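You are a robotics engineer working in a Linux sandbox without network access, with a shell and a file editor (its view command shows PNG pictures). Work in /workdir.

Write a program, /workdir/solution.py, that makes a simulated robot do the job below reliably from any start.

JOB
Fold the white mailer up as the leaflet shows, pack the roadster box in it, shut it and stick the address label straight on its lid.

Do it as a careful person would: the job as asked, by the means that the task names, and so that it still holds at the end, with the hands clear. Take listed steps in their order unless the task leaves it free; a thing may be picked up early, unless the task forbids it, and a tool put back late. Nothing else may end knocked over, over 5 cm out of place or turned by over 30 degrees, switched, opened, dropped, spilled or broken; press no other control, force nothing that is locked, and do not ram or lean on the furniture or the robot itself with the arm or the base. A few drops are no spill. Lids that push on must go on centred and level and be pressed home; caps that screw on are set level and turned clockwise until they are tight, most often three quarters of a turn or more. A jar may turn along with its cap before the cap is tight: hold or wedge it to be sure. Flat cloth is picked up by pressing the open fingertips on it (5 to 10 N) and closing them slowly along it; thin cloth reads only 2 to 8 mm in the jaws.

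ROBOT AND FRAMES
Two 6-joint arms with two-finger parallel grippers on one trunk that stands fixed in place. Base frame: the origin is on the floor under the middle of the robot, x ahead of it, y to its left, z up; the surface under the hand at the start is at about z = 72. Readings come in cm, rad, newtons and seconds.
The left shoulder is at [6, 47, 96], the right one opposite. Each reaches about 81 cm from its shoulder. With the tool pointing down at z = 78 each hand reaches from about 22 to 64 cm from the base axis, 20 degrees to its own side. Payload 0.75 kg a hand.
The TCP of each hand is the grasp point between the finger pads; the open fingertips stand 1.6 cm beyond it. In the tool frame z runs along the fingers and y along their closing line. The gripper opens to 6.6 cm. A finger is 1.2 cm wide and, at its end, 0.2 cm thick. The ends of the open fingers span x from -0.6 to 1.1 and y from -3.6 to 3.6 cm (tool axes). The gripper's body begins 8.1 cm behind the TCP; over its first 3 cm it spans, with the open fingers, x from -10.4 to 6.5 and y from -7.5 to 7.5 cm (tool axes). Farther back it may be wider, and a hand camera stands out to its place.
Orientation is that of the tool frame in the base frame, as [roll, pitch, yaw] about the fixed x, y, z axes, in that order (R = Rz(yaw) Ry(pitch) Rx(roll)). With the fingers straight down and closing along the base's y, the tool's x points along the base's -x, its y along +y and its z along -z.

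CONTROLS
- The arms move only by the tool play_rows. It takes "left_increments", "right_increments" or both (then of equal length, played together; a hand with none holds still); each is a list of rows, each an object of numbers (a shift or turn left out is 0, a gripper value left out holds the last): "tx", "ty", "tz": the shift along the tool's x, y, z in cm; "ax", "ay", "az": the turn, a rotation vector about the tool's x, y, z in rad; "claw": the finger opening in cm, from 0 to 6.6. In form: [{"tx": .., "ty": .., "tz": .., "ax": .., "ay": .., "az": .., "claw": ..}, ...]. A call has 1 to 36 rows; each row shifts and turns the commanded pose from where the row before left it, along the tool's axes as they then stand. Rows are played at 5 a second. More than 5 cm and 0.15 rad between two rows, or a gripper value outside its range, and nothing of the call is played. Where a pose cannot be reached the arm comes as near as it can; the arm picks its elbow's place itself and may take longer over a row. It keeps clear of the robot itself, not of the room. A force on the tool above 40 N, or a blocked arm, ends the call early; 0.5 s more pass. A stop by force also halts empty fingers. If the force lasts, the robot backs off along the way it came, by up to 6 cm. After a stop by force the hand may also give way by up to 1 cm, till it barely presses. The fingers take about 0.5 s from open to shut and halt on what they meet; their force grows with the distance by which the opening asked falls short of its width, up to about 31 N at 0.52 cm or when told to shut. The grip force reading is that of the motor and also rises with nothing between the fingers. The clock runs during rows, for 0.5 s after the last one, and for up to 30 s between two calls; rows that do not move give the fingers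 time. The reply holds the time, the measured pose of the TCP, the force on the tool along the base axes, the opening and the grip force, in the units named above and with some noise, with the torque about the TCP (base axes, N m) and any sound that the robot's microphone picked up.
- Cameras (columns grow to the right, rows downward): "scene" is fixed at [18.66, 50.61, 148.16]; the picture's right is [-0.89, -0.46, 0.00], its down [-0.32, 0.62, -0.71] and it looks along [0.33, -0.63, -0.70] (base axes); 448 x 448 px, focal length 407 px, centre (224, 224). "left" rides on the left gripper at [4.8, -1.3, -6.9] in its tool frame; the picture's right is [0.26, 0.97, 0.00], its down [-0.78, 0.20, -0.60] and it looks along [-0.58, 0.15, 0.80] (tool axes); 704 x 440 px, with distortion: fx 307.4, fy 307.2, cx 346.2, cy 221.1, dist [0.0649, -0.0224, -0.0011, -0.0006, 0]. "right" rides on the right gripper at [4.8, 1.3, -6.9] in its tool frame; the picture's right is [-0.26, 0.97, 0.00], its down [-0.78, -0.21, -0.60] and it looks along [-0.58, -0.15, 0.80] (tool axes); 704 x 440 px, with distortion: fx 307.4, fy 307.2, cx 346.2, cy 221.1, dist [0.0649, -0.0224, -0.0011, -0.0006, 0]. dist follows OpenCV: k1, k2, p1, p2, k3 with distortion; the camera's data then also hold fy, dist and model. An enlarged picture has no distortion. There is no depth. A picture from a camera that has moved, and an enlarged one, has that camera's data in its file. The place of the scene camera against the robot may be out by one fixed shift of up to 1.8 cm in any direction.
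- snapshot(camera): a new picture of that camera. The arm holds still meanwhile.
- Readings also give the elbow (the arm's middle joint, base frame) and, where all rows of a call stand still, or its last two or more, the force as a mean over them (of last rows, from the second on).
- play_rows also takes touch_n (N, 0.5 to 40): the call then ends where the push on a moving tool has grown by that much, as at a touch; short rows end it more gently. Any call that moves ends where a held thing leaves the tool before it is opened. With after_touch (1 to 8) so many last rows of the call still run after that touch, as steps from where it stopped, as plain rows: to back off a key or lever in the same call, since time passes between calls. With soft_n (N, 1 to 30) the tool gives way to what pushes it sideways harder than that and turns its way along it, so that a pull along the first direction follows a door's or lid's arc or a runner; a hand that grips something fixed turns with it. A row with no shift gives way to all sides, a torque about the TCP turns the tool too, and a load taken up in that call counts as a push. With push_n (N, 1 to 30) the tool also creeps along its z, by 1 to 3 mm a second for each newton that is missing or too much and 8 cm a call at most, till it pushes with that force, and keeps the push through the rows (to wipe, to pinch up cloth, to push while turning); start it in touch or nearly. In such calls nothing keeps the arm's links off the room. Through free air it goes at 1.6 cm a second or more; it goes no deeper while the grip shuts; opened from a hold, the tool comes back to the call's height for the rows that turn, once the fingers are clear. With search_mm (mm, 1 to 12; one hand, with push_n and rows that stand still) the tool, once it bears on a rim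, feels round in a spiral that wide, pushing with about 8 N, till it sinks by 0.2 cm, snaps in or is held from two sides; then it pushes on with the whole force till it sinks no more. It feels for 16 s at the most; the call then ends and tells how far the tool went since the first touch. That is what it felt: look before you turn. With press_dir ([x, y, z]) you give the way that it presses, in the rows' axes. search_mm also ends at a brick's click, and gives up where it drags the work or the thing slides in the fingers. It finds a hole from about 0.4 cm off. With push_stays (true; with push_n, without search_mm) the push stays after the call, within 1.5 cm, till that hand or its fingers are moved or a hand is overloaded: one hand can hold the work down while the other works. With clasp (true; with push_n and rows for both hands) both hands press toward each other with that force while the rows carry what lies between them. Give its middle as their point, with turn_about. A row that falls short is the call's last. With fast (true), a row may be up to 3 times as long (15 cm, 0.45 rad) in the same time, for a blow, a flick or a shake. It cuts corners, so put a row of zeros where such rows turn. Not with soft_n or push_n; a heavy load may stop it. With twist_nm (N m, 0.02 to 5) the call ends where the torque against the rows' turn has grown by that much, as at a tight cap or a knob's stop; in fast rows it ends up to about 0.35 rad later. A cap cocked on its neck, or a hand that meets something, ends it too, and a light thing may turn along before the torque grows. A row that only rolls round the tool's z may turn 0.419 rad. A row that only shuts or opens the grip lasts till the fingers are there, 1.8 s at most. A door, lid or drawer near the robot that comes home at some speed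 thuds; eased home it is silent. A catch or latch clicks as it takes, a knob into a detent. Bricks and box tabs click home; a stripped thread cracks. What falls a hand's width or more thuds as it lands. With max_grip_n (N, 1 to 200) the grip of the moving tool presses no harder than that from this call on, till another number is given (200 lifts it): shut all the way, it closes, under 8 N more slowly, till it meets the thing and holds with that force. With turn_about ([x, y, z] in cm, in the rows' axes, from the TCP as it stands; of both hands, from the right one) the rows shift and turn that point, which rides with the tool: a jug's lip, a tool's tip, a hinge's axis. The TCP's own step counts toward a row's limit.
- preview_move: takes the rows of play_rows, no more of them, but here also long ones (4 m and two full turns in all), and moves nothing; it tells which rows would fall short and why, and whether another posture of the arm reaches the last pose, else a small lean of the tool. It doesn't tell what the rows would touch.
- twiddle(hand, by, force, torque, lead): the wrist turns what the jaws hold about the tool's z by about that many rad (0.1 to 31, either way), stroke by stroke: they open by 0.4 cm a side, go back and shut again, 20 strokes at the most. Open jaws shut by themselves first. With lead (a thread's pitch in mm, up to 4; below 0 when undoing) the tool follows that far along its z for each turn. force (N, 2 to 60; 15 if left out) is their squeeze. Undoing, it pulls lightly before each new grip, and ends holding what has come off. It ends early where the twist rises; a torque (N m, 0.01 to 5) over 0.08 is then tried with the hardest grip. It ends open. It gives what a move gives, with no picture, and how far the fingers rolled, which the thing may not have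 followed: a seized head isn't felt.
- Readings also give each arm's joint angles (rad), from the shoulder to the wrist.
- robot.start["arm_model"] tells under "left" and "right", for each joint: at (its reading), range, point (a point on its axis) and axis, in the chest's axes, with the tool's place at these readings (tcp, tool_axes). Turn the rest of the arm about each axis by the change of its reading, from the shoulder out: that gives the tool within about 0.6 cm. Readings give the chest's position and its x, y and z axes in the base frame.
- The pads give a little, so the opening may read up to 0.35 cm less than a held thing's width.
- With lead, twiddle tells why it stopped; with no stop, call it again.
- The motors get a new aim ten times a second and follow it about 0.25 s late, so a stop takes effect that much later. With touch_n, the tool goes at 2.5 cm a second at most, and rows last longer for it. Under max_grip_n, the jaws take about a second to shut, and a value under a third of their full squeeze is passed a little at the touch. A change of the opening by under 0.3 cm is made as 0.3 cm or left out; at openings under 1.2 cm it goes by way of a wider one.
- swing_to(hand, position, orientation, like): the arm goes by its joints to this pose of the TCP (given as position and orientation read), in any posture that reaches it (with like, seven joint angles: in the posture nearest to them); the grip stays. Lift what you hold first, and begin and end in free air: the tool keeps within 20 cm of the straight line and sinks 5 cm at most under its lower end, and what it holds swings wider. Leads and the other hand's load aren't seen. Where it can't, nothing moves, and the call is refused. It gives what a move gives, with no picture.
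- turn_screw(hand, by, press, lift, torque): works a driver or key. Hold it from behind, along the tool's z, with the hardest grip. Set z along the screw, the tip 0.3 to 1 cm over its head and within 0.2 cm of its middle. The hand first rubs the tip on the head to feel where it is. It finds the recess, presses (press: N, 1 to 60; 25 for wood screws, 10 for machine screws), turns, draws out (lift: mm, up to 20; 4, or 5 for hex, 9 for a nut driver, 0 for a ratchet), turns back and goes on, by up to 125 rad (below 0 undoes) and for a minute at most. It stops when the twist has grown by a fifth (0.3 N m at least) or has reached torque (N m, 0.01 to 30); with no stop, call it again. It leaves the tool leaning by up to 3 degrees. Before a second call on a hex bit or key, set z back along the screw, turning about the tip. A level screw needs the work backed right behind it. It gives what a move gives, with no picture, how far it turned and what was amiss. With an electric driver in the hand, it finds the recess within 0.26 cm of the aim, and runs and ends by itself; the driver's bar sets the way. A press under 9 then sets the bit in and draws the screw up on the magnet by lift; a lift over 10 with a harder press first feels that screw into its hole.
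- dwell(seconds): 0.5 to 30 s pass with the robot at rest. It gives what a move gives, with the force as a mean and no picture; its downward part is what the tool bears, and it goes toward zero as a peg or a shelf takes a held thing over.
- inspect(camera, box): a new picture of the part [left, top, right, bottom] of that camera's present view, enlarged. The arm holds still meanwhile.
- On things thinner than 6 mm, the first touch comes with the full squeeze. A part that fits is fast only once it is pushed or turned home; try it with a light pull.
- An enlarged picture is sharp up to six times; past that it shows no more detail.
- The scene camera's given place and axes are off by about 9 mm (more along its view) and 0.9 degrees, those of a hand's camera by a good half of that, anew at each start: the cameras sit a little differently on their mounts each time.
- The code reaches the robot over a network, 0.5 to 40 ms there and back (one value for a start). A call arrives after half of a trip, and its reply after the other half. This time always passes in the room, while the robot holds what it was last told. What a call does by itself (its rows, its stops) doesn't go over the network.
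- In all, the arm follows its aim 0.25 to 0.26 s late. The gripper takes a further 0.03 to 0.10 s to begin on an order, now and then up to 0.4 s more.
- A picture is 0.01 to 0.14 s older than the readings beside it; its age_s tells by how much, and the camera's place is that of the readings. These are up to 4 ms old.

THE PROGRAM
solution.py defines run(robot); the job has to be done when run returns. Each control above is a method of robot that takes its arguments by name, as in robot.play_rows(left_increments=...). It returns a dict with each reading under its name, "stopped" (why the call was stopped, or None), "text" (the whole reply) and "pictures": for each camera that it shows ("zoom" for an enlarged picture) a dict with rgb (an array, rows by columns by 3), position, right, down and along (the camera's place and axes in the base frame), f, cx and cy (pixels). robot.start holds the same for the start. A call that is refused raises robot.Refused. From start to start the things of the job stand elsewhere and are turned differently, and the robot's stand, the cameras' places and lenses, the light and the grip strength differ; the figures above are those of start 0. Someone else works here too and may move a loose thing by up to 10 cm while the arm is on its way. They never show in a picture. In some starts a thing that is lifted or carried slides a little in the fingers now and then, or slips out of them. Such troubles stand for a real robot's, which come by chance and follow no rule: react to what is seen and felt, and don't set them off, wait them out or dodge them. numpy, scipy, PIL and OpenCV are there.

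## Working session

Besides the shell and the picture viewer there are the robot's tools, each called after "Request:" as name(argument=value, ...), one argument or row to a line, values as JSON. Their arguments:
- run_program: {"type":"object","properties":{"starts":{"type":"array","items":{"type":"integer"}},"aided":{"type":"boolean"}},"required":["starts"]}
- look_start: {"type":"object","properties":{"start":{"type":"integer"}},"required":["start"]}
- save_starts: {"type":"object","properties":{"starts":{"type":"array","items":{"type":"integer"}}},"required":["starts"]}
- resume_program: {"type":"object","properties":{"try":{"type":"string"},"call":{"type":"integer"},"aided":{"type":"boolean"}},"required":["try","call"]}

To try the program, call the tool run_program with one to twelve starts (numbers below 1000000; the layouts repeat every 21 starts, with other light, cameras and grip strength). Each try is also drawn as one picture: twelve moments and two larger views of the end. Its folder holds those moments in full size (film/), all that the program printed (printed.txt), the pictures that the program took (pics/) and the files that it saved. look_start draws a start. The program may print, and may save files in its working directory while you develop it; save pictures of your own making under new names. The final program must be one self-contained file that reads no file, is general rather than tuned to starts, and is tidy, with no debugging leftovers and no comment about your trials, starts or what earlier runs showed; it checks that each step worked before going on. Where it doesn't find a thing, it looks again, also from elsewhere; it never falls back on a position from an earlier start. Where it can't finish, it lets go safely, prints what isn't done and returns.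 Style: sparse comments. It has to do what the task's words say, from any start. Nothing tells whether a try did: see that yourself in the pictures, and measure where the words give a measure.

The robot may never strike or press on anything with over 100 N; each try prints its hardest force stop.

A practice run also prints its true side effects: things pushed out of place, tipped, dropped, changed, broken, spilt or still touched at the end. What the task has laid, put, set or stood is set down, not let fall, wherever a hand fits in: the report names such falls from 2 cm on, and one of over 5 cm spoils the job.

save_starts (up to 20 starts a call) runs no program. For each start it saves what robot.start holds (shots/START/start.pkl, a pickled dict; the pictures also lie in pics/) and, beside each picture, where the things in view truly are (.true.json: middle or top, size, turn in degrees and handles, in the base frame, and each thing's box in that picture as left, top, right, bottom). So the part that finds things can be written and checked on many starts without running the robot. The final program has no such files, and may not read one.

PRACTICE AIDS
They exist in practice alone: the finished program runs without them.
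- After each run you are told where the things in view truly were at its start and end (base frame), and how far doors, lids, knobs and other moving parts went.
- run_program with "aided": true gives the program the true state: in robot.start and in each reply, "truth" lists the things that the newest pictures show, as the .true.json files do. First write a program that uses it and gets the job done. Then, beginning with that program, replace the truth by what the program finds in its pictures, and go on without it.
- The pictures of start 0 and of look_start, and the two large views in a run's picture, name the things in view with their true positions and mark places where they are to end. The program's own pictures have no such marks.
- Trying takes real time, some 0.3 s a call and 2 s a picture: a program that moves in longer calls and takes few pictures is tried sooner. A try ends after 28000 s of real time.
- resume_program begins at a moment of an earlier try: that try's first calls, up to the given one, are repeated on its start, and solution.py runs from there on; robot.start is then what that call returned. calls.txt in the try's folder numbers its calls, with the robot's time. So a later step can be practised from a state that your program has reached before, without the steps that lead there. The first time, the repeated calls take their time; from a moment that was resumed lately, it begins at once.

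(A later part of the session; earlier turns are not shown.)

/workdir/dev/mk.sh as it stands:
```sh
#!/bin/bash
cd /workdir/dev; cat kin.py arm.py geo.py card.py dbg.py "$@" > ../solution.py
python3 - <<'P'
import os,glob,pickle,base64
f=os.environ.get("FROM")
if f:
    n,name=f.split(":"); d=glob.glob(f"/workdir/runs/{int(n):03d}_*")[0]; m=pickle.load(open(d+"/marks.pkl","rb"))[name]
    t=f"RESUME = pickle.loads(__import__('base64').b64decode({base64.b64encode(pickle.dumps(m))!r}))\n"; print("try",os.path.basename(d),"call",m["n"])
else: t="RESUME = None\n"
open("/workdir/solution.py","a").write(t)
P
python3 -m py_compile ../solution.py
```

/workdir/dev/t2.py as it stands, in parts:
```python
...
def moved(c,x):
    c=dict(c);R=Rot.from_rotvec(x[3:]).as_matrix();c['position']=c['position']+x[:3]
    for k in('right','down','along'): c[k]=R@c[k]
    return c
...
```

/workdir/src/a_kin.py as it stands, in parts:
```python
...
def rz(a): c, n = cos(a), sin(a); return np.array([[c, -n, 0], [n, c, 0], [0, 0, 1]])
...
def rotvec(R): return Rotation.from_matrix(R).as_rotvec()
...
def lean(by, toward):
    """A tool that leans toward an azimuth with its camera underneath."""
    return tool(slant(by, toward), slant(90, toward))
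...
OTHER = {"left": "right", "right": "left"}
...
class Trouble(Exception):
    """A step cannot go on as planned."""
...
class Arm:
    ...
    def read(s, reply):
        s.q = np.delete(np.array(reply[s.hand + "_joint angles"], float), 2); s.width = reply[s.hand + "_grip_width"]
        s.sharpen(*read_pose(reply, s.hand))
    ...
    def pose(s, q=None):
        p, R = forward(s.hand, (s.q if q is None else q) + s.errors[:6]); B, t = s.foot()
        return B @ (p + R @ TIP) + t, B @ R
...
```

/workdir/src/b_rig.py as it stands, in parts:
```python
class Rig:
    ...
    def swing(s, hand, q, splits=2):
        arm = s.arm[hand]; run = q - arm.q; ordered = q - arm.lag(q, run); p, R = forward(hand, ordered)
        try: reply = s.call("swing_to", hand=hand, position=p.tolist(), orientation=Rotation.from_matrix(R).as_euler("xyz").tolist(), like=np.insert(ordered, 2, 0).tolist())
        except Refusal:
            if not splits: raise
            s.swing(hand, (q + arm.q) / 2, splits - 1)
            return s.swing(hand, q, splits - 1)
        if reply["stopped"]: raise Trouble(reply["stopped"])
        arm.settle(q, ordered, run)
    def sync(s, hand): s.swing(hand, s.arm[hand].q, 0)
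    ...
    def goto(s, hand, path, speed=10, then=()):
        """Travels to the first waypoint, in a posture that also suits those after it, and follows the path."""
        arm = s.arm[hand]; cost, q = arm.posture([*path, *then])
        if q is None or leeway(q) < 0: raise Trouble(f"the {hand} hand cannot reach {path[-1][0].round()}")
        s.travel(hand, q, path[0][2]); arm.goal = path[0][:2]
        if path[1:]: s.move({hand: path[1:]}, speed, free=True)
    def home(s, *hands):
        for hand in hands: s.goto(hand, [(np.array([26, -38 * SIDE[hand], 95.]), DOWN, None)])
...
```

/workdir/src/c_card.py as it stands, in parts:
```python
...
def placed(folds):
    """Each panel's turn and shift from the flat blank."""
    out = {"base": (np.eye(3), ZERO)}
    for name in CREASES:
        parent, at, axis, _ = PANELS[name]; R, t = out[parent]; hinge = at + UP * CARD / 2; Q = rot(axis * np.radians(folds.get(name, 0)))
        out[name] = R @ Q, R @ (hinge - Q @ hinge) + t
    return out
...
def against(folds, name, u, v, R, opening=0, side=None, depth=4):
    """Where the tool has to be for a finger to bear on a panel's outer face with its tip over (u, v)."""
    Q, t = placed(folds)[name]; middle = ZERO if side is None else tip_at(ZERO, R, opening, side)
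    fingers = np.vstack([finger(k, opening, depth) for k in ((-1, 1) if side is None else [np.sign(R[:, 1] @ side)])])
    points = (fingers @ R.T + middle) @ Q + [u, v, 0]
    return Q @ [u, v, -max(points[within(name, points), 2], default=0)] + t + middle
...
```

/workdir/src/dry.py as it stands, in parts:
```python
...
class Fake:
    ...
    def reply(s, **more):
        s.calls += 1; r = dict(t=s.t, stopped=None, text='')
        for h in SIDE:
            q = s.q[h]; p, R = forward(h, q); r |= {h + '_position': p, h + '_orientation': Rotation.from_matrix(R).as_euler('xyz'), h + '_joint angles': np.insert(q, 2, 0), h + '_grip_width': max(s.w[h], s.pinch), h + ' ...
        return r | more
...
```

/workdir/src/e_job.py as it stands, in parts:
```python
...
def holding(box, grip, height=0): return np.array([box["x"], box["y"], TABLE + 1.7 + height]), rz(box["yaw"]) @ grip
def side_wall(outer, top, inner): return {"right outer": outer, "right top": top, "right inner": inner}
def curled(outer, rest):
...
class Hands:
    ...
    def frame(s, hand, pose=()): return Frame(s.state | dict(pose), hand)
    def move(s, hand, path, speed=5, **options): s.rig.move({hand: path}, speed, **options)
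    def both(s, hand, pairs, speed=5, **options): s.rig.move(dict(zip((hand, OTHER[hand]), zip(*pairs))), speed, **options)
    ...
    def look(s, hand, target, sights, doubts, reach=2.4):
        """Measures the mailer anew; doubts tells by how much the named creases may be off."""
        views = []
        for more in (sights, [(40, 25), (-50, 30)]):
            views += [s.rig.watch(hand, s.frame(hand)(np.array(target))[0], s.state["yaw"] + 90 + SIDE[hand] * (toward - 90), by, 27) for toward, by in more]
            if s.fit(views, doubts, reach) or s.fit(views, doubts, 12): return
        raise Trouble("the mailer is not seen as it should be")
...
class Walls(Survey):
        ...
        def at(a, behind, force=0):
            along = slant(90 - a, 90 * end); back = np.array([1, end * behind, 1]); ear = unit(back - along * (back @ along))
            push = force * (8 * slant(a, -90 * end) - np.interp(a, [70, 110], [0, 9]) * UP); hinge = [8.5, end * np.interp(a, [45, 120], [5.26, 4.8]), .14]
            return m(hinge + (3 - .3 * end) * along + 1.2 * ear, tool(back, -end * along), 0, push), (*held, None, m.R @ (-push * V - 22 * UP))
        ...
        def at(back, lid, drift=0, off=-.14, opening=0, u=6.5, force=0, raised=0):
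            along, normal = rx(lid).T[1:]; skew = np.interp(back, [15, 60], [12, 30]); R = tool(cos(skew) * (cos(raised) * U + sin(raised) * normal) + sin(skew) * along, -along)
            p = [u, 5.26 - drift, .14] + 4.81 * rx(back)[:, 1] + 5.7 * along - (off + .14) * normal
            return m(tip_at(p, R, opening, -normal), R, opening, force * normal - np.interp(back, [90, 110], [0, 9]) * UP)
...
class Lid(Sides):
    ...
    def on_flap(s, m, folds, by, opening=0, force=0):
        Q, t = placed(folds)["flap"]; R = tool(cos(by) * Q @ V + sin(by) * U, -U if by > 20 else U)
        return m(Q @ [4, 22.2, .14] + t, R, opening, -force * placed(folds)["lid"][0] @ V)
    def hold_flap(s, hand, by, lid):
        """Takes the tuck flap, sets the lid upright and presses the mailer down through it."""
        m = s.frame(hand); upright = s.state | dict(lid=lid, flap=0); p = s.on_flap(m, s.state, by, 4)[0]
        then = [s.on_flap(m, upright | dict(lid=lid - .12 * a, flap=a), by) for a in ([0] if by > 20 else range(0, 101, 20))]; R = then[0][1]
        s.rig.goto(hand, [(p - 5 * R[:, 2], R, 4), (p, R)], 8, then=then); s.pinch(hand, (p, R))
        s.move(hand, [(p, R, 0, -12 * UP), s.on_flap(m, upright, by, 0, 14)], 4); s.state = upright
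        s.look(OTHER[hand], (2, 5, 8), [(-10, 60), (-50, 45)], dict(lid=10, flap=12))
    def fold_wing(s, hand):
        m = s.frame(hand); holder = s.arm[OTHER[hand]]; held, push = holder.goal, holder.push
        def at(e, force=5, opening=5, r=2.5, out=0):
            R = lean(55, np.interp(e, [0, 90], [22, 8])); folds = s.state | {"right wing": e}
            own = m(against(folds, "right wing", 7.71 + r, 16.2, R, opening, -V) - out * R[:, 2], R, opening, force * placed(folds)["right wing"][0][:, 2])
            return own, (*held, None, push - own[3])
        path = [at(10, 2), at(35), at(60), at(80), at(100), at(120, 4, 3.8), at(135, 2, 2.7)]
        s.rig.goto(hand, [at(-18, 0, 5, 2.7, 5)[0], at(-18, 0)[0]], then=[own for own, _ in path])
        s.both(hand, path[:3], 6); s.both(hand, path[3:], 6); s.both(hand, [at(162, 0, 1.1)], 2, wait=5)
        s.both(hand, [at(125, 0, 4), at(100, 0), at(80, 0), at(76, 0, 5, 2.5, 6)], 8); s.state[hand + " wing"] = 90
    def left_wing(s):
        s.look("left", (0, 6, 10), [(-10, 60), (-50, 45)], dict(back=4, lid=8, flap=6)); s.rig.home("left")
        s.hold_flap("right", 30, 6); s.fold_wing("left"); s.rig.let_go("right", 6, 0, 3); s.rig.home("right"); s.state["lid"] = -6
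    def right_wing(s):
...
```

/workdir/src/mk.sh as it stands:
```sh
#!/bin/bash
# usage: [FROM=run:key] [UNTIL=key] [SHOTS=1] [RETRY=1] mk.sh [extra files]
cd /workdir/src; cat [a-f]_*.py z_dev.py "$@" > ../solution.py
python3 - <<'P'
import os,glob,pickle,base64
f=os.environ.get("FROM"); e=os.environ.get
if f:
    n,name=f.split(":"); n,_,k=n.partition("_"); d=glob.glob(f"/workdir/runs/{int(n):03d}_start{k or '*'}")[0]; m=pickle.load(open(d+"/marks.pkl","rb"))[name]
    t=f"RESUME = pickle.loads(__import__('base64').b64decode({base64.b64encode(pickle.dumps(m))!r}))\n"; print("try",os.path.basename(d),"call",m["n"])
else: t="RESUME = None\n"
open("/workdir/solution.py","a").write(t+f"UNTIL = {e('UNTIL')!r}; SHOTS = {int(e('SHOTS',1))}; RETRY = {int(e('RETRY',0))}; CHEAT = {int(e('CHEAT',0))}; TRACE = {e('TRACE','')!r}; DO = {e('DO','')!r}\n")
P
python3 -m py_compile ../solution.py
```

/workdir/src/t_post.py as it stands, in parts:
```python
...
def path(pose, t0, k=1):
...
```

```bash
cd /workdir/runs; cut -c1-230 118*/log.txt
```

```text
== left_wing @419 sim 639 real 0 cpu 1
  fit [423, 425] r2.4 share 0.46 1.1s x=36.7+0.02 y=-0.1+0.01 yaw=-90+0.1
     433 hold_flap r [3.9 9.4 16.5] e[-0.1 0.1 0.1] w4.0 x=36.7 yaw=-90 F=89 B=90 lid=-20 LFE=89 LBE=89 LO=89 LT=85 LI=94 RFE=89 RBE=89 RO=89 RT=85 RI=94
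     434 pinch r [3.7 9.5 16.6] e[-0.3 0.2 0.2] w2.1 
     435 pinch r [3.6 9.5 16.6] e[-0.4 0.2 0.2] w0.2 x=37.0 y=-0.3 yaw=-88 lid=-22 flap=26
  [436] pinch right: 
     437 hold_flap r [4.4 4.4 17.3] e[0.4 0.3 0.3] w0.2 x=36.1 y=-0.7 yaw=-90 B=91 lid=-3 flap=9
  fit [441, 445] r2.4 share 0.40 1.1s x=36.1+0.07 y=-0.7-0.06 yaw=-90+0.4 F=89+4
  [447] hold_flap right 30: 
     452 fold_wing l [8.8 9.2 11. ] e[-0. -0.1 -0.1] w5.0 
     453 fold_wing l [9. 5.7 11. ] e[0.2 0. -0.1] w5.0 | r [4. 4.9 17.3] e[0.6 0.3 0.3] w0.2 x=34.7 y=-1.4 yaw=-87 lid=-10 flap=15 LW=28
     454 fold_wing l [6.8 5.7 11.2] e[0.8 1.2 0.1] w2.7 | r [3.8 4.2 17.2] e[0.5 -0.3 0.2] w0.2 x=33.9 y=-1.1 LW=33
     455 fold_wing l [6. 5.5 11.1] e[0.6 0.8 -0. ] w1.0 | r [3.8 4.3 17.2] e[0.5 -0.2 0.2] w0.2 yaw=-86 lid=-11 LW=21
     456 fold_wing l [13.2 6.1 14.5] e[0. -0. -0.] w5.0 | r [3.9 4.7 17. ] e[0.6 0.1 -0. ] w0.2 x=33.4 y=-1.6 yaw=-85 lid=-15 flap=21 LW=19
  [457] fold_wing left: 
     458 let_go r [4. 4.6 17. ] e[0.1 -0. 0. ] w0.2 y=-1.4 yaw=-87 flap=20
     460 leave r [6.8 4. 22.1] e[-0. -0.1 -0.2] w3.0 lid=-14 flap=11
== right_wing @463 sim 689 real 63 cpu 5
  fit [468, 471] r2.4 share 0.37 1.3s x=33.5+0.07 y=-1.4-0.11 yaw=-87-0.0 F=90+5 LW=19+72
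     476 hold_flap l [4. 7.7 16.8] e[-0. 0.1 -0. ] w4.0 
     477 pinch l [3.9 7.4 16.1] e[-0.1 -0.2 -0.7] w2.2 
     478 pinch l [3.9 7.4 16.1] e[-0.1 -0.2 -0.7] w0.2 flap=14
  [479] pinch left: 
     480 hold_flap l [4.4 5.1 16.3] e[0.4 0.1 -0.7] w0.2 x=33.2 y=-1.1 yaw=-86 lid=-4 flap=4
  fit [485, 489] r2.4 share 0.33 1.1s x=32.6+0.50 y=-1.0-0.08 yaw=-86+0.2 lid=-7+3
  [491] hold_flap left 6: x=32.6 lid=-7 flap=7
     496 fold_wing r [8.8 10. 10.7] e[0.1 -0.1 -0.2] w5.0 
     497 fold_wing r [8.9 6.2 11. ] e[0.1 -0.2 -0.2] w5.0 | l [4.1 6.2 16.2] e[0.7 0.3 -0.9] w0.2 x=31.3 y=-0.4 yaw=-90 lid=-15 flap=14 RW=34
     498 fold_wing r [6.6 6. 11.2] e[0.6 0.8 -0. ] w2.7 | l [3.9 4.8 16.1] e[0.4 -1.1 -0.9] w0.2 x=29.7 yaw=-91 lid=-14 flap=12 RW=29
     499 fold_wing r [5.8 6.2 11.2] e[0.5 0.7 0.1] w1.0 | l [4. 5.1 16. ] e[0.6 -0.8 -1.1] w0.2 lid=-15 flap=14 RW=16
     500 fold_wing r [13.2 6.9 14.7] e[0. 0. -0.] w5.0 | l [4.1 5.2 15.5] e[0.6 -0.7 -1.5] w0.2 x=28.6 y=-0.6 yaw=-90 B=90 lid=-23 flap=21
  [501] fold_wing right: 
     505 right_wing l [4.3 4.8 14.1] e[0.3 -0.3 -0.9] w0.2 x=29.1 y=-0.9 yaw=-86 lid=-26 flap=113
     506 right_wing l [4.3 4.2 15.1] e[0.3 -0.5 -1.1] w0.2 lid=-22 flap=74
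     507 let_go l [4.3 4.2 15.1] e[0. 0. -0.] w0.2 
     509 leave l [4.7 1. 20.6] e[-0. -0.1 0. ] w3.0 lid=-17 flap=58
== shut @509 sim 746 real 138 cpu 9
  fit [514, 517] r2.4 share 0.15 1.5s x=29.1+2.47 y=-0.8+0.04 yaw=-86+1.6 lid=-17+11 flap=58-8 RW=16+99
     525 shut r [4.7 5.5 2.1] e[0.2 -0.1 -0.7] w0.0 x=28.6 yaw=-89 lid=-15
     530 shut l [0.7 -2.4 9.3] e[0.2 -0.3 -0.3] w2.5 | r [4.7 5.8 2.9] e[0.2 0.1 0.1] w0.0 x=29.6 y=-1.2 yaw=-91 lid=60 flap=110 LW=-1 LT=95 RW=-2 RT=95 RI=85
  ! 531 left hand out of reach, approached as far as the arm can: row 4 (row 4: the arm would meet the robot's body; short by 0.4 cm and 0.0 rad)
     531 shut l [0.7 -2.9 5.9] e[0.2 -0.8 -3.7] w3.4 | r [4.7 5.7 2.9] e[0.2 0.1 0.1] w0.0 lid=80 flap=105 LW=-18 LI=85 RW=-18
STOPPED move:201 < move:1027 < both:620 < shut:907 < <lambda>:1065 Trouble('a pose was out of reach')
     l tip [ 0.73 -2.95  5.88] err [ 0.23 -0.84 -3.7 ] w 3.42
     r tip [4.68 5.74 2.9 ] err [0.18 0.09 0.1 ] w 0.0
  [532] stop: 
```

```bash
cd /workdir/src; python3 - <<'P'
s=open("e_job.py").read()
s=s.replace('''        s.look(OTHER[hand], (2, 5, 8), [(-10, 60), (-50, 45)], dict(lid=10, flap=12))
''','''        s.look(OTHER[hand], (2, 5, 8), [(-10, 60), (-50, 45)], dict(lid=10, flap=12))
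        s.state.update(lid=10, flap=0); s.move(hand, [s.on_flap(s.frame(hand), s.state, by, 0, 18)], 4)
''')
s=s.replace("s.both(hand, path[:3], 6); s.both(hand, path[3:], 6); s.both(hand, [at(162","[s.both(hand, [x], 6) for x in path]; s.both(hand, [at(162")
open("e_job.py","w").write(s)
P
FROM=117:left_wing UNTIL=shut CHEAT=1 TRACE=1 ./mk.sh; sed -n 60,141p a_kin.py | grep -n "def learn" -A12;  grep -n "def lag" -A4 a_kin.py
```

```text
try 117_start5 call 419
52:    def learn(s):
53-        miss = np.clip(s.q - s.ordered - s.lag(s.q, s.run), -.015, .015)
54-        s.learnt += .3 * miss * [s.run > .012, s.run < -.012]
55-    def foot(s):
56-        B = rot(s.errors[9:12]); middle = np.array([35, 0, TABLE])
57-        return B, middle - B @ middle + s.errors[6:9]
58-    def pose(s, q=None):
59-        p, R = forward(s.hand, (s.q if q is None else q) + s.errors[:6]); B, t = s.foot()
60-        return B @ (p + R @ TIP) + t, B @ R
61-    def camera(s, q):
62-        p, R = s.pose(q)
63-        return p + R @ (s.mount[0] + s.errors[12:15]), R @ rot(s.errors[15:]) @ s.mount[1]
64-    def solve(s, p, R, near):
105:    def lag(s, q, run):
106-        """How far gravity and friction leave each joint from its command after it has run that way."""
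107-        at, axes, R = links(s.hand, q); weights = ((.75, at[2], 2), (.4, at[3], 3), (.9, at[5] + R @ [-1, 0, 7], 6))
108-        load = -.0981 * sum(mass * np.cross(axes, p - at)[:, 2] * (np.arange(6) < joints) for mass, p, joints in weights)
109-        sag = load * [0, .185, .11, .35, .38, .3]; band = np.abs(load) * [0, .1, .045, 0, 0, 0] + [.18, .5, .35, .1, .28, .15]
```

Request:
resume_program(
  try="117_start5",
  call=419,
  aided=true,
)

```text
start 5: the program ran to its end; ended at 739 s after 96 calls; force stops 0; side effects: parcel lid is still touched; parcel flap is still touched; parcel right dust is still touched; picture: runs/119_start5/film.png
truly, at the start (base frame, cm): white mailer middle [32.4, -2.4, 72.1], turned -83.0 degrees; roadster box middle [56.9, 15.1, 73.7], turned -73.0 degrees; white mailer inside top [32.8, -2.4, 72.3], turned -83.0 degrees; address label middle [48.8, -32.7, 79.5], turned -107.0 degrees; label feeder middle [52.9, -33.9, 75.7], turned -107.0 degrees; white mailer right inner wall middle [34.3, -19.0, 72.1], turned to 0.0 degrees (shut 90.0, open 0.0); white mailer right wall top middle [34.0, -16.3, 72.1], turned to 0.0 degrees (shut 90.0, open 0.0); white mailer right back ear middle [41.1, -12.2, 72.1], turned to 0.0 degrees (shut 90.0, open 0.0); white mailer left outer wall middle [31.1, 8.7, 72.1], turned to -0.0 degrees (shut 90.0, open 0.0); white mailer left back ear middle [38.6, 9.1, 72.1], turned to 0.0 degrees (shut 90.0, open 0.0); white mailer left wall top middle [30.8, 11.5, 72.1], turned to 0.0 degrees (shut 90.0, open 0.0); white mailer right outer wall middle [33.7, -13.6, 72.1], turned to -0.0 degrees (shut 90.0, open 0.0); white mailer left inner wall middle [30.5, 14.1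, 72.1], turned to 0.0 degrees (shut 90.0, open 0.0); white mailer right lid wing middle [48.7, -10.0, 72.1], turned to 0.0 degrees (shut 90.0, open 0.0); white mailer left front ear middle [23.7, 7.4, 72.1], turned to -0.0 degrees (shut 90.0, open 0.0); white mailer back wall middle [40.0, -1.5, 72.1], turned to -0.0 degrees (shut 90.0, open 0.0)
truly, at the end (base frame, cm): white mailer middle [35.9, -0.8, 72.1], turned -87.0 degrees; roadster box middle [35.3, 0.0, 74.0], turned -89.0 degrees; white mailer inside top [36.3, -0.7, 72.3], turned -87.0 degrees; white mailer right lid wing middle [39.7, -6.9, 82.0], turned to 140.5 degrees (shut 90.0, open 0.0); white mailer tuck flap middle [39.3, -0.6, 89.0], turned to 3.5 degrees (shut 90.0, open 0.0); white mailer right wall top middle [36.4, -9.3, 77.0], turned to 84.7 degrees (shut 90.0, open 0.0); white mailer lid middle [40.4, -0.5, 82.0], turned to 7.2 degrees (shut 90.0, open 0.0); white mailer right back ear middle [39.4, -9.1, 74.4], turned to 89.4 degrees (shut 90.0, open 0.0); white mailer left lid wing middle [39.1, 8.7, 82.0], turned to 26.0 degrees (shut 90.0, open 0.0); white mailer right inner wall middle [36.4, -8.9, 74.7], turned to 94.4 degrees (shut 90.0, open 0.0); white mailer right outer wall middle [36.5, -9.6, 74.6], turned to 89.4 degrees (shut 90.0, open 0.0); white mailer right front ear middle [33.4, -9.4, 74.4], turned to 89.4 degrees (shut 90.0, open 0.0); white mailer back wall middle [41.1, -0.4, 74.6], turned to 90.7 degrees (shut 90.0, open 0.0); white mailer left wall top middle [35.4, 7.7, 77.0], turned to 84.9 degrees (shut 90.0, open 0.0); white mailer front wall middle [30.7, -1.1, 74.5], turned to 89.5 degrees (shut 90.0, open 0.0); white mailer left inner wall middle [35.4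, 7.4, 74.7], turned to 94.2 degrees (shut 90.0, open 0.0)
truly, parts that move: white mailer right inner wall turns from 90 (shut) to 0 (open) degrees: 0 at the start, 0 to 94.4 on the way, 94.4 at the end; white mailer right wall top turns from 90 (shut) to 0 (open) degrees: 0 at the start, 0 to 84.7 on the way, 84.7 at the end; white mailer right back ear turns from 90 (shut) to 0 (open) degrees: 0 at the start, 0 to 89.5 on the way, 89.4 at the end; white mailer left outer wall turns from 90 (shut) to 0 (open) degrees: -0 at the start, -0 to 89.4 on the way, 89.4 at the end; white mailer left back ear turns from 90 (shut) to 0 (open) degrees: 0 at the start, 0 to 89.4 on the way, 89.4 at the end; white mailer left wall top turns from 90 (shut) to 0 (open) degrees: 0 at the start, 0 to 85 on the way, 84.9 at the end; white mailer right outer wall turns from 90 (shut) to 0 (open) degrees: -0 at the start, -0 to 89.4 on the way, 89.4 at the end; white mailer left inner wall turns from 90 (shut) to 0 (open) degrees: 0 at the start, 0 to 94.2 on the way, 94.2 at the end
```

```bash
cd /workdir/runs; cut -c1-230 119*/log.txt
```

```text
== left_wing @419 sim 639 real 0 cpu 1
  fit [423, 425] r2.4 share 0.46 1.1s x=36.7+0.03 y=-0.1+0.00 yaw=-90+0.1
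     433 hold_flap r [3.9 9.4 16.5] e[-0.1 0.1 0.1] w4.0 x=36.7 yaw=-90 F=89 B=90 lid=-20 LFE=89 LBE=89 LO=89 LT=85 LI=94 RFE=89 RBE=89 RO=89 RT=85 RI=94
     434 pinch r [3.7 9.4 16.5] e[-0.3 0.1 0.1] w2.2 
     435 pinch r [3.6 9.4 16.5] e[-0.4 0.1 0.1] w0.2 x=37.0 y=-0.3 yaw=-88 lid=-22 flap=25
  [436] pinch right: 
     437 hold_flap r [4.3 4.2 17.2] e[0.3 0.1 0.2] w0.2 x=36.7 y=-0.6 yaw=-90 B=91 lid=1 flap=5
  fit [441, 445] r2.4 share 0.42 1.4s x=36.7-0.01 y=-0.6-0.04 yaw=-90+0.5
     447 hold_flap r [4.1 2.9 17.1] e[0.1 -0. 0.2] w0.2 y=-0.8 yaw=-89 lid=7
  [448] hold_flap right 30: 
     453 fold_wing l [8.9 7.7 11.1] e[-0. -0.1 -0.1] w5.0 x=36.5 y=-1.0 flap=4
     454 fold_wing l [9.3 6.1 10.7] e[-0.1 -0.2 -0.2] w5.0 | r [4.3 2.9 17.1] e[0.3 -0.1 0.2] w0.2 yaw=-88 LW=3
     455 fold_wing l [9.2 5. 10.7] e[-0.1 -0.4 -0.1] w5.0 | r [4.5 3.1 17.1] e[0.5 0.2 0.3] w0.2 x=36.1 y=-1.6 yaw=-86 lid=5 flap=6 LW=14
     456 fold_wing l [8.8 4.5 10.7] e[-0. -0.1 0. ] w5.0 | r [4.5 3.1 17.1] e[0.5 0.2 0.3] w0.2 LW=31
     457 fold_wing l [8.2 4.5 10.8] e[-0. 0.3 0.3] w5.0 | r [4.5 3. 17.1] e[0.5 0.1 0.2] w0.2 LW=44
     458 fold_wing l [7.6 4.6 10.8] e[0.2 0.6 0.3] w5.0 | r [4.5 2.8 17.1] e[0.5 -0.1 0.2] w0.2 lid=7 flap=4 LW=58
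     459 fold_wing l [7.4 4.9 10.8] e[0.8 1.3 0.3] w3.7 | r [4.6 2.8 17.1] e[0.6 -0.1 0.2] w0.2 LW=35
     460 fold_wing l [6.6 4.7 11. ] e[0.6 1.3 0.5] w2.7 | r [4.5 2.8 17.1] e[0.5 -0.2 0.2] w0.2 yaw=-85 LW=26
     461 fold_wing l [5.7 4.2 10.8] e[0.4 0.6 0. ] w1.0 | r [4.5 2.8 17.1] e[0.5 -0.1 0.2] w0.2 lid=8
     462 fold_wing l [13.3 5. 13.9] e[0.1 -0.1 -0.1] w5.0 | r [4.3 2.5 16.9] e[0.3 -0.5 0.1] w0.2 x=36.6 y=-1.1 yaw=-86 lid=12 flap=-0
  [463] fold_wing left: 
     464 let_go r [4.4 2.5 17. ] e[0. -0. 0.] w0.2 yaw=-87
     466 leave r [7.3 1.5 22.1] e[0. -0. 0.] w3.0 x=36.4 y=-1.3 lid=2 flap=7
== right_wing @469 sim 694 real 79 cpu 5
  fit [474, 477] r2.4 share 0.36 1.4s x=36.4+0.04 y=-1.3-0.15 yaw=-87-0.1 LW=26+49
     482 hold_flap l [4.1 4.4 16.9] e[0.1 -0. -0.1] w4.0 
     483 pinch l [4. 4.2 16.6] e[-0. -0.2 -0.5] w1.6 
     484 pinch l [3.9 4.4 16.6] e[-0.1 -0.1 -0.5] w0.2 flap=-1
  [485] pinch left: 
     486 hold_flap l [3.9 4.8 16.6] e[-0.1 -0.2 -0.5] w0.2 lid=-1 flap=1
  fit [491, 495] r2.4 share 0.39 1.1s x=36.3+0.02 y=-1.3-0.04 yaw=-87+0.1
     497 hold_flap l [4.5 2.9 16.4] e[0.5 0.2 -0.4] w0.2 y=-0.9 lid=9 flap=2
  [498] hold_flap left 6: 
     503 fold_wing r [9. 7.6 11.2] e[0.1 -0.1 -0.1] w5.0 
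     504 fold_wing r [9.4 6.2 10.8] e[-0. -0.1 -0.2] w5.0 | l [4.7 3.1 16.5] e[0.7 0.3 -0.4] w0.2 x=36.0 y=-0.6 yaw=-88 lid=7 flap=4 RW=8
     505 fold_wing r [9.2 4.9 10.7] e[-0.1 -0.4 -0.1] w4.9 | l [4.7 3.2 16.5] e[0.7 0.5 -0.4] w0.2 yaw=-89 lid=6 flap=5 RW=30
     506 fold_wing r [8.7 4.2 10.6] e[-0.2 -0.3 0. ] w5.0 | l [4.7 3.3 16.5] e[0.7 0.5 -0.4] w0.2 x=35.8 RW=48
     507 fold_wing r [8. 4. 10.7] e[-0.2 -0.1 0.2] w5.0 | l [4.7 3.2 16.5] e[0.7 0.4 -0.4] w0.2 RW=65
     508 fold_wing r [7.3 4. 10.6] e[-0.1 0.1 0.1] w5.0 | l [4.7 2.9 16.4] e[0.7 0.2 -0.4] w0.2 lid=7 flap=3 RW=81
     509 fold_wing r [6.7 3.8 10.5] e[0.1 0.3 0.1] w3.8 | l [4.7 2.9 16.4] e[0.7 0.2 -0.4] w0.2 RW=105
     510 fold_wing r [6.4 3.8 10.6] e[0.4 0.5 0. ] w2.7 | l [4.7 2.9 16.4] e[0.7 0.1 -0.4] w0.2 RW=124
  ! 511 stopped in row 4 (right hand): the held thing left the tool
  ! 512 stopped (right hand): the held thing left the tool
     512 fold_wing r [6. 3.9 10.6] e[-0.1 0.6 0.1] w1.0 | l [4.8 3. 16.5] e[0.8 0.3 -0.4] w0.2 x=36.2 yaw=-87 RW=150
STOPPED swing:228 < sync:230 < take_up:209 < move:199 < move:1028 < both:620 < fold_wing:882 < g:1015 < right_wing:889 < <lambda>:1066 Trouble('stopped (right hand): the held thing left the tool; the commanded pose is now the meas
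     l tip [ 4.77  3.03 16.45] err [ 0.77  0.26 -0.39] w 0.19
     r tip [ 5.97  3.91 10.61] err [-0.08  0.65  0.05] w 0.99
  [513] stop: 
```

```bash
cd /workdir/src; python3 - <<'P'
s=open("e_job.py").read()
a=s.index("    def fold_wing"); b=s.index("    def left_wing")
s=s[:a]+'''    def fold_wing(s, hand):
        """Pushes the wing round with one finger and squeezes it against the lid with the other."""
        holder = s.arm[OTHER[hand]]; held, push, since = holder.goal, holder.push, holder.pose()
        def at(e, force=6, opening=5, r=3, out=0):
            R = lean(55, np.interp(e, [0, 90], [22, 8])); folds = s.state | {"right wing": e}; m = s.frame(hand, taken_along(s.state, since, holder.pose()))
            own = m(against(folds, "right wing", 7.71 + r, 16.2, R, opening, -V) - out * R[:, 2], R, opening, force * placed(folds)["right wing"][0][:, 2])
            return own, (*held, None, push - own[3])
        steps = [(10, 3, 5, 2.7), (35, 6, 5, 2.7), (60,), (80,), (100,), (120, 6, 3.8), (135, 3, 2.7)]
        s.rig.goto(hand, [at(-18, 0, 5, 2.9, 5)[0], at(-18, 0, 5, 2.7)[0]], then=[at(*step)[0] for step in steps])
        for step in steps: s.both(hand, [at(*step)], 6)
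        s.both(hand, [at(162, 0, 1.1)], 2, wait=5)
        s.both(hand, [at(125, 0, 4), at(100, 0), at(80, 0), at(76, 0, 5, 3, 6)], 8); s.state[hand + " wing"] = 90
'''+s[b:]
s=s.replace('''def side_wall(''','''def taken_along(pose, then, now):
    """Where a thing is after the hand that holds it has moved."""
    turn = np.degrees(rotvec(now[1] @ then[1].T)[2]); x, y, _ = now[0] + rz(turn) @ ([pose["x"], pose["y"], 0] - then[0])
    return dict(x=x, y=y, yaw=pose["yaw"] + turn)
def side_wall(''')
s=s.replace('''        s.state.update(lid=10, flap=0); s.move(hand, [s.on_flap(s.frame(hand), s.state, by, 0, 18)], 4)
''','''        since = s.arm[hand].pose(); s.state.update(lid=10, flap=0); s.move(hand, [s.on_flap(s.frame(hand), s.state, by, 0, 18)], 4)
        s.state["y"] += s.arm[hand].pose()[0][1] - since[0][1]; s.state["lid"] = 8
''')
s=s.replace('s.rig.home("right"); s.state["lid"] = -6','s.rig.home("right"); s.state["lid"] = 2')
open("e_job.py","w").write(s)
s=open("b_rig.py").read()
s=s.replace('''        if reply["stopped"]: raise Trouble(reply["stopped"])
        arm.settle''','''        if "left the tool" in (reply["stopped"] or ""): return s.swing(hand, q, splits)
        if reply["stopped"]: raise Trouble(reply["stopped"])
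        arm.settle''')
open("b_rig.py","w").write(s)
P
FROM=117:left_wing CHEAT=1 TRACE=fold_wing,hold_flap,right_wing,shut,label ./mk.sh; grep -n STIFFNESS a_kin.py
```

```text
try 117_start5 call 419
48:STIFFNESS = np.array([170, 330, 300, 35, 100, 35])
```

Request:
resume_program(
  try="117_start5",
  call=419,
  aided=true,
)

```text
start 5: the program ran to its end; ended at 842 s after 161 calls; force stops 0; side effects: parcel label is still touched; picture: runs/120_start5/film.png
truly, at the start (base frame, cm): white mailer middle [32.4, -2.4, 72.1], turned -83.0 degrees; roadster box middle [56.9, 15.1, 73.7], turned -73.0 degrees; white mailer inside top [32.8, -2.4, 72.3], turned -83.0 degrees; address label middle [48.8, -32.7, 79.5], turned -107.0 degrees; label feeder middle [52.9, -33.9, 75.7], turned -107.0 degrees; white mailer right inner wall middle [34.3, -19.0, 72.1], turned to 0.0 degrees (shut 90.0, open 0.0); white mailer right wall top middle [34.0, -16.3, 72.1], turned to 0.0 degrees (shut 90.0, open 0.0); white mailer right back ear middle [41.1, -12.2, 72.1], turned to 0.0 degrees (shut 90.0, open 0.0); white mailer left outer wall middle [31.1, 8.7, 72.1], turned to -0.0 degrees (shut 90.0, open 0.0); white mailer left back ear middle [38.6, 9.1, 72.1], turned to 0.0 degrees (shut 90.0, open 0.0); white mailer left wall top middle [30.8, 11.5, 72.1], turned to 0.0 degrees (shut 90.0, open 0.0); white mailer right outer wall middle [33.7, -13.6, 72.1], turned to -0.0 degrees (shut 90.0, open 0.0); white mailer left inner wall middle [30.5, 14.1, 72.1], turned to 0.0 degrees (shut 90.0, open 0.0); white mailer right lid wing middle [48.7, -10.0, 72.1], turned to 0.0 degrees (shut 90.0, open 0.0); white mailer left front ear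 middle [23.7, 7.4, 72.1], turned to -0.0 degrees (shut 90.0, open 0.0); white mailer back wall middle [40.0, -1.5, 72.1], turned to -0.0 degrees (shut 90.0, open 0.0)
truly, at the end (base frame, cm): white mailer middle [34.5, -0.9, 72.1], turned -95.0 degrees; address label middle [34.6, -3.0, 76.9], turned -94.0 degrees; white mailer lid middle [34.5, -0.9, 76.7], turned to 91.5 degrees (shut 90.0, open 0.0); white mailer back wall middle [39.7, -1.4, 74.6], turned to 91.1 degrees (shut 90.0, open 0.0); white mailer front wall middle [29.2, -0.4, 74.5], turned to 89.4 degrees (shut 90.0, open 0.0); white mailer tuck flap middle [29.5, -0.5, 74.4], turned to 87.9 degrees (shut 90.0, open 0.0); white mailer right lid wing middle [33.8, -8.6, 75.0], turned to 89.0 degrees (shut 90.0, open 0.0); white mailer right wall top middle [33.7, -9.4, 77.0], turned to 84.8 degrees (shut 90.0, open 0.0); white mailer right inner wall middle [33.8, -9.0, 74.7], turned to 94.4 degrees (shut 90.0, open 0.0); white mailer right outer wall middle [33.7, -9.7, 74.6], turned to 89.4 degrees (shut 90.0, open 0.0); white mailer left lid wing middle [35.2, 6.7, 75.0], turned to 90.8 degrees (shut 90.0, open 0.0); white mailer left wall top middle [35.2, 7.6, 77.0], turned to 84.8 degrees (shut 90.0, open 0.0); white mailer left inner wall middle [35.2, 7.2, 74.7], turned to 94.3 degrees (shut 90.0, open 0.0); white mailer left outer wall middle [35.3, 7.9, 74.6], turned to 89.4 degrees (shut 90.0, open 0.0); label feeder middle [52.9, -33.9, 75.7], turned -107.0 degrees; mailer leaflet middle [81.7, -10.4, 85.3], turned -94.0 degrees
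truly, parts that move: white mailer right inner wall turns from 90 (shut) to 0 (open) degrees: 0 at the start, 0 to 94.4 on the way, 94.4 at the end; white mailer right wall top turns from 90 (shut) to 0 (open) degrees: 0 at the start, 0 to 84.8 on the way, 84.8 at the end; white mailer right back ear turns from 90 (shut) to 0 (open) degrees: 0 at the start, 0 to 89.5 on the way, 89.4 at the end; white mailer left outer wall turns from 90 (shut) to 0 (open) degrees: -0 at the start, -0 to 89.4 on the way, 89.4 at the end; white mailer left back ear turns from 90 (shut) to 0 (open) degrees: 0 at the start, 0 to 89.4 on the way, 89.4 at the end; white mailer left wall top turns from 90 (shut) to 0 (open) degrees: 0 at the start, 0 to 85 on the way, 84.8 at the end; white mailer right outer wall turns from 90 (shut) to 0 (open) degrees: -0 at the start, -0 to 89.4 on the way, 89.4 at the end; white mailer left inner wall turns from 90 (shut) to 0 (open) degrees: 0 at the start, 0 to 94.3 on the way, 94.3 at the end
```

```bash
cd /workdir/runs; cut -c1-200 120*/log.txt
```

```text
== left_wing @419 sim 639 real 0 cpu 1
  fit [423, 425] r2.4 share 0.45 1.3s x=36.7+0.00 y=-0.1+0.01 yaw=-90+0.1
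     433 hold_flap r [3.9 9.4 16.5] e[-0.1 0.1 0.1] w4.0 x=36.7 yaw=-90 F=89 B=90 lid=-20 LFE=89 LBE=89 LO=89 LT=85 LI=94 RFE=89 RBE=89 RO=89 RT=85 RI=94
  [436] pinch right: x=37.0 y=-0.2 yaw=-89 lid=-22 flap=26
     437 hold_flap r [4.3 4.2 17.2] e[0.3 0.2 0.2] w0.2 x=36.5 y=-0.6 yaw=-90 B=91 lid=0 flap=6
  fit [441, 445] r2.4 share 0.39 1.2s x=36.5+0.07 y=-0.6-0.04 yaw=-90+0.4 F=89+4
     447 hold_flap r [4.2 2.7 17.1] e[0.2 0.1 0.2] w0.2 y=-1.0 yaw=-89 lid=8 flap=4
  [448] hold_flap right 30: 
     453 fold_wing l [9.1 7.8 11.2] e[-0. -0. -0.1] w5.0 
     454 fold_wing l [9.4 5.9 10.7] e[-0.1 -0.3 -0.3] w5.0 | r [3.9 2.9 17.1] e[0.4 0.2 0.3] w0.2 x=36.2 y=-1.2 yaw=-88 lid=7 flap=5 LW=6
     455 fold_wing l [9.3 5.2 10.7] e[-0. -0.3 -0.1] w5.0 | r [4. 3. 17.1] e[0.4 0.4 0.3] w0.2 y=-1.4 yaw=-87 lid=6 flap=6 LW=17
     456 fold_wing l [8.6 4.3 10.7] e[-0.3 -0.2 0.1] w5.0 | r [4. 3. 17.1] e[0.5 0.4 0.3] w0.2 x=36.0 LW=51
     457 fold_wing l [7.7 3.9 10.7] e[-0.3 -0.1 0.2] w5.0 | r [4. 2.9 17.1] e[0.5 0.3 0.3] w0.2 LW=80
     458 fold_wing l [6.7 3.6 10.7] e[-0.4 -0.2 0.3] w5.0 | r [4. 2.8 17.1] e[0.5 0.2 0.2] w0.2 lid=7 LW=112
     459 fold_wing l [6. 3.6 10.9] e[-0.1 0.4 0.4] w3.8 | r [4. 2.6 17. ] e[0.4 -0. 0.2] w0.2 x=36.2 yaw=-88 lid=9 flap=4 LW=139
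     460 fold_wing l [5.3 3.3 11. ] e[-0.1 0.4 0.4] w2.8 | r [4. 2.5 17. ] e[0.4 -0.1 0.1] w0.2 x=36.4 y=-1.2 yaw=-89 lid=10 flap=2 LW=150
     461 fold_wing l [4.7 3.3 10.6] e[0. 0.1 -0.2] w1.1 | r [4. 2.7 17. ] e[0.4 0. 0.2] w0.2 B=90 LW=166
     462 fold_wing l [13.2 4.6 13.9] e[0.1 -0.1 -0. ] w5.1 | r [4. 2.7 17. ] e[0.5 0. 0.2] w0.2 lid=12 LW=91
  [463] fold_wing left: 
== right_wing @469 sim 696 real 78 cpu 5
  fit [474, 477] r2.4 share 0.40 1.3s x=36.1+0.09 y=-1.4-0.19 yaw=-89-0.1 F=90+5
     482 hold_flap l [4.1 4.1 16.9] e[0.1 -0.1 -0.1] w4.0 x=36.1 y=-1.4 lid=2 flap=8
  [485] pinch left: x=35.7 flap=-1
     486 hold_flap l [4.1 5. 16.5] e[0.1 -0.1 -0.6] w0.2 lid=-4 flap=4
  fit [491, 495] r2.4 share 0.35 1.1s x=35.6+0.16 y=-1.4-0.09 yaw=-89+0.2 F=90+8
     497 hold_flap l [4.4 3.2 16.4] e[0.4 0.2 -0.5] w0.2 y=-1.0 lid=8 flap=2
  [498] hold_flap left 6: 
     503 fold_wing r [9.1 8.1 11.1] e[0. -0. -0.1] w5.0 
     504 fold_wing r [9.4 6.3 10.7] e[-0. -0.2 -0.3] w5.0 | l [4.2 3.4 16.4] e[0.7 0.4 -0.5] w0.2 x=35.2 y=-0.6 yaw=-91 lid=5 flap=5 RW=9
     505 fold_wing r [9.2 5.2 10.7] e[-0. -0.4 -0.2] w5.0 | l [4.3 3.7 16.4] e[0.8 0.7 -0.4] w0.2 x=35.0 y=-0.4 yaw=-92 lid=3 flap=8 RW=31
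     506 fold_wing r [8.4 4.4 10.6] e[-0.3 -0.4 -0.1] w5.0 | l [4.3 3.7 16.4] e[0.8 0.7 -0.4] w0.2 RW=58
     507 fold_wing r [7.6 4.1 10.7] e[-0.3 -0.2 0.1] w5.0 | l [4.3 3.5 16.4] e[0.7 0.5 -0.5] w0.2 lid=4 flap=6 RW=82
     508 fold_wing r [6.7 4. 10.7] e[-0.3 -0. 0.1] w5.0 | l [4.2 3.5 16.4] e[0.7 0.4 -0.5] w0.2 RW=108
     509 fold_wing r [5.9 3.9 10.9] e[-0.2 0.4 0.3] w3.8 | l [4.1 3.1 16.4] e[0.5 0. -0.5] w0.2 y=-0.7 yaw=-91 lid=6 flap=4 RW=138
     510 fold_wing r [5.6 3.4 10.8] e[0. 0.4 0.1] w2.8 | l [4. 3. 16.3] e[0.4 -0.1 -0.5] w0.2 x=35.2 yaw=-90 lid=7 flap=2 RW=143
     511 fold_wing r [5. 3.6 10.8] e[0.2 0.2 -0. ] w1.1 | l [4. 3.1 16.3] e[0.5 0. -0.5] w0.2 RW=164
     512 fold_wing r [13.3 4.6 14.1] e[0.1 -0. 0. ] w5.0 | l [4. 3.1 16.3] e[0.5 0.1 -0.5] w0.2 yaw=-89 RW=89
  [513] fold_wing right: 
     517 right_wing l [4. 5.1 15. ] e[-0. -0.2 0.1] w0.2 x=35.4 lid=-0 flap=95
     518 right_wing l [4. 4.3 15.9] e[0. -0.5 -0.3] w0.2 lid=-4 flap=56
== shut @521 sim 757 real 159 cpu 9
  fit [525, 527] r2.4 share 0.40 1.8s x=35.4-0.07 y=-0.8-0.12 yaw=-89+0.1
     535 shut r [4.6 5.5 1.9] e[0.1 -0.2 -0.9] w0.0 x=35.1 yaw=-91 flap=48
     540 shut l [0.4 -2.5 10.2] e[-0.1 -0.1 0.9] w2.8 | r [4.6 5.7 2.9] e[0.1 0. 0.1] w0.0 x=35.5 y=-1.1 lid=54 flap=100
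     541 shut l [0.6 -3. 5.6] e[0.1 -0. -0. ] w3.7 | r [4.7 5.7 2.9] e[0.2 0. 0.1] w0.0 x=35.7 yaw=-93 lid=82 flap=102
     542 shut l [0.7 -4.2 5.4] e[0.1 -0.1 -0.5] w5.5 | r [4.6 5.2 2.6] e[0.1 -0.4 -0.2] w0.0 x=35.2 y=-0.9 yaw=-95 lid=84 flap=95
     543 shut l [0.9 -4.4 4.4] e[0.3 -0.2 -0.2] w5.5 | r [4.6 5.2 2.5] e[0.1 -0.4 -0.3] w0.0 B=91 lid=92 flap=88
  fit [551, 553] r2.4 share 0.41 0.8s x=35.0+0.07 y=-0.7+0.04 yaw=-95+0.5
== label_lid @555 sim 805 real 208 cpu 13
     566 label_lid r [29.9 13.8 7.7] e[0. -0.1 -0. ] w2.5 x=35.0 y=-0.7
     567 label_lid r [29.8 13.9 7.9] e[-0. 0.1 0.1] w0.2 
     568 label_lid r [29.9 13.8 16.6] e[0.1 -0.1 -0.1] w0.0 
     572 label_lid r [2.1 -0.4 12.7] e[0. -0.1 -0.1] w0.0 
     573 label_lid r [2.2 -0.5 10.7] e[0.1 -0.2 -0.2] w0.0 
     574 label_lid r [2.2 -2.5 6. ] e[0.1 0.1 -0. ] w0.0 x=34.8
     575 label_lid l [-2.1 2.1 5.5] e[-0. -0.3 0.2] w0.0 
     576 label_lid r [2.2 -2.7 6.1] e[0.1 -0.1 -0.1] w1.4 
  ! 577 right hand out of reach, approached as far as the arm can: row 5 (row 5: the arm would meet the robot's body; short by 0.4 cm and 0.0 rad)
     577 label_lid r [2.4 -4.1 6.2] e[0.3 -1.5 -0. ] w1.4 
STOPPED move:201 < move:1036 < move:624 < label_lid:950 < <lambda>:1074 Trouble('a pose was out of reach')
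     l tip [-2.13  2.12  5.51] err [-0.03 -0.28  0.2 ] w 0.0
     r tip [ 2.36 -4.11  6.21] err [ 0.26 -1.51 -0.04] w 1.41
  [578] stop: 
```

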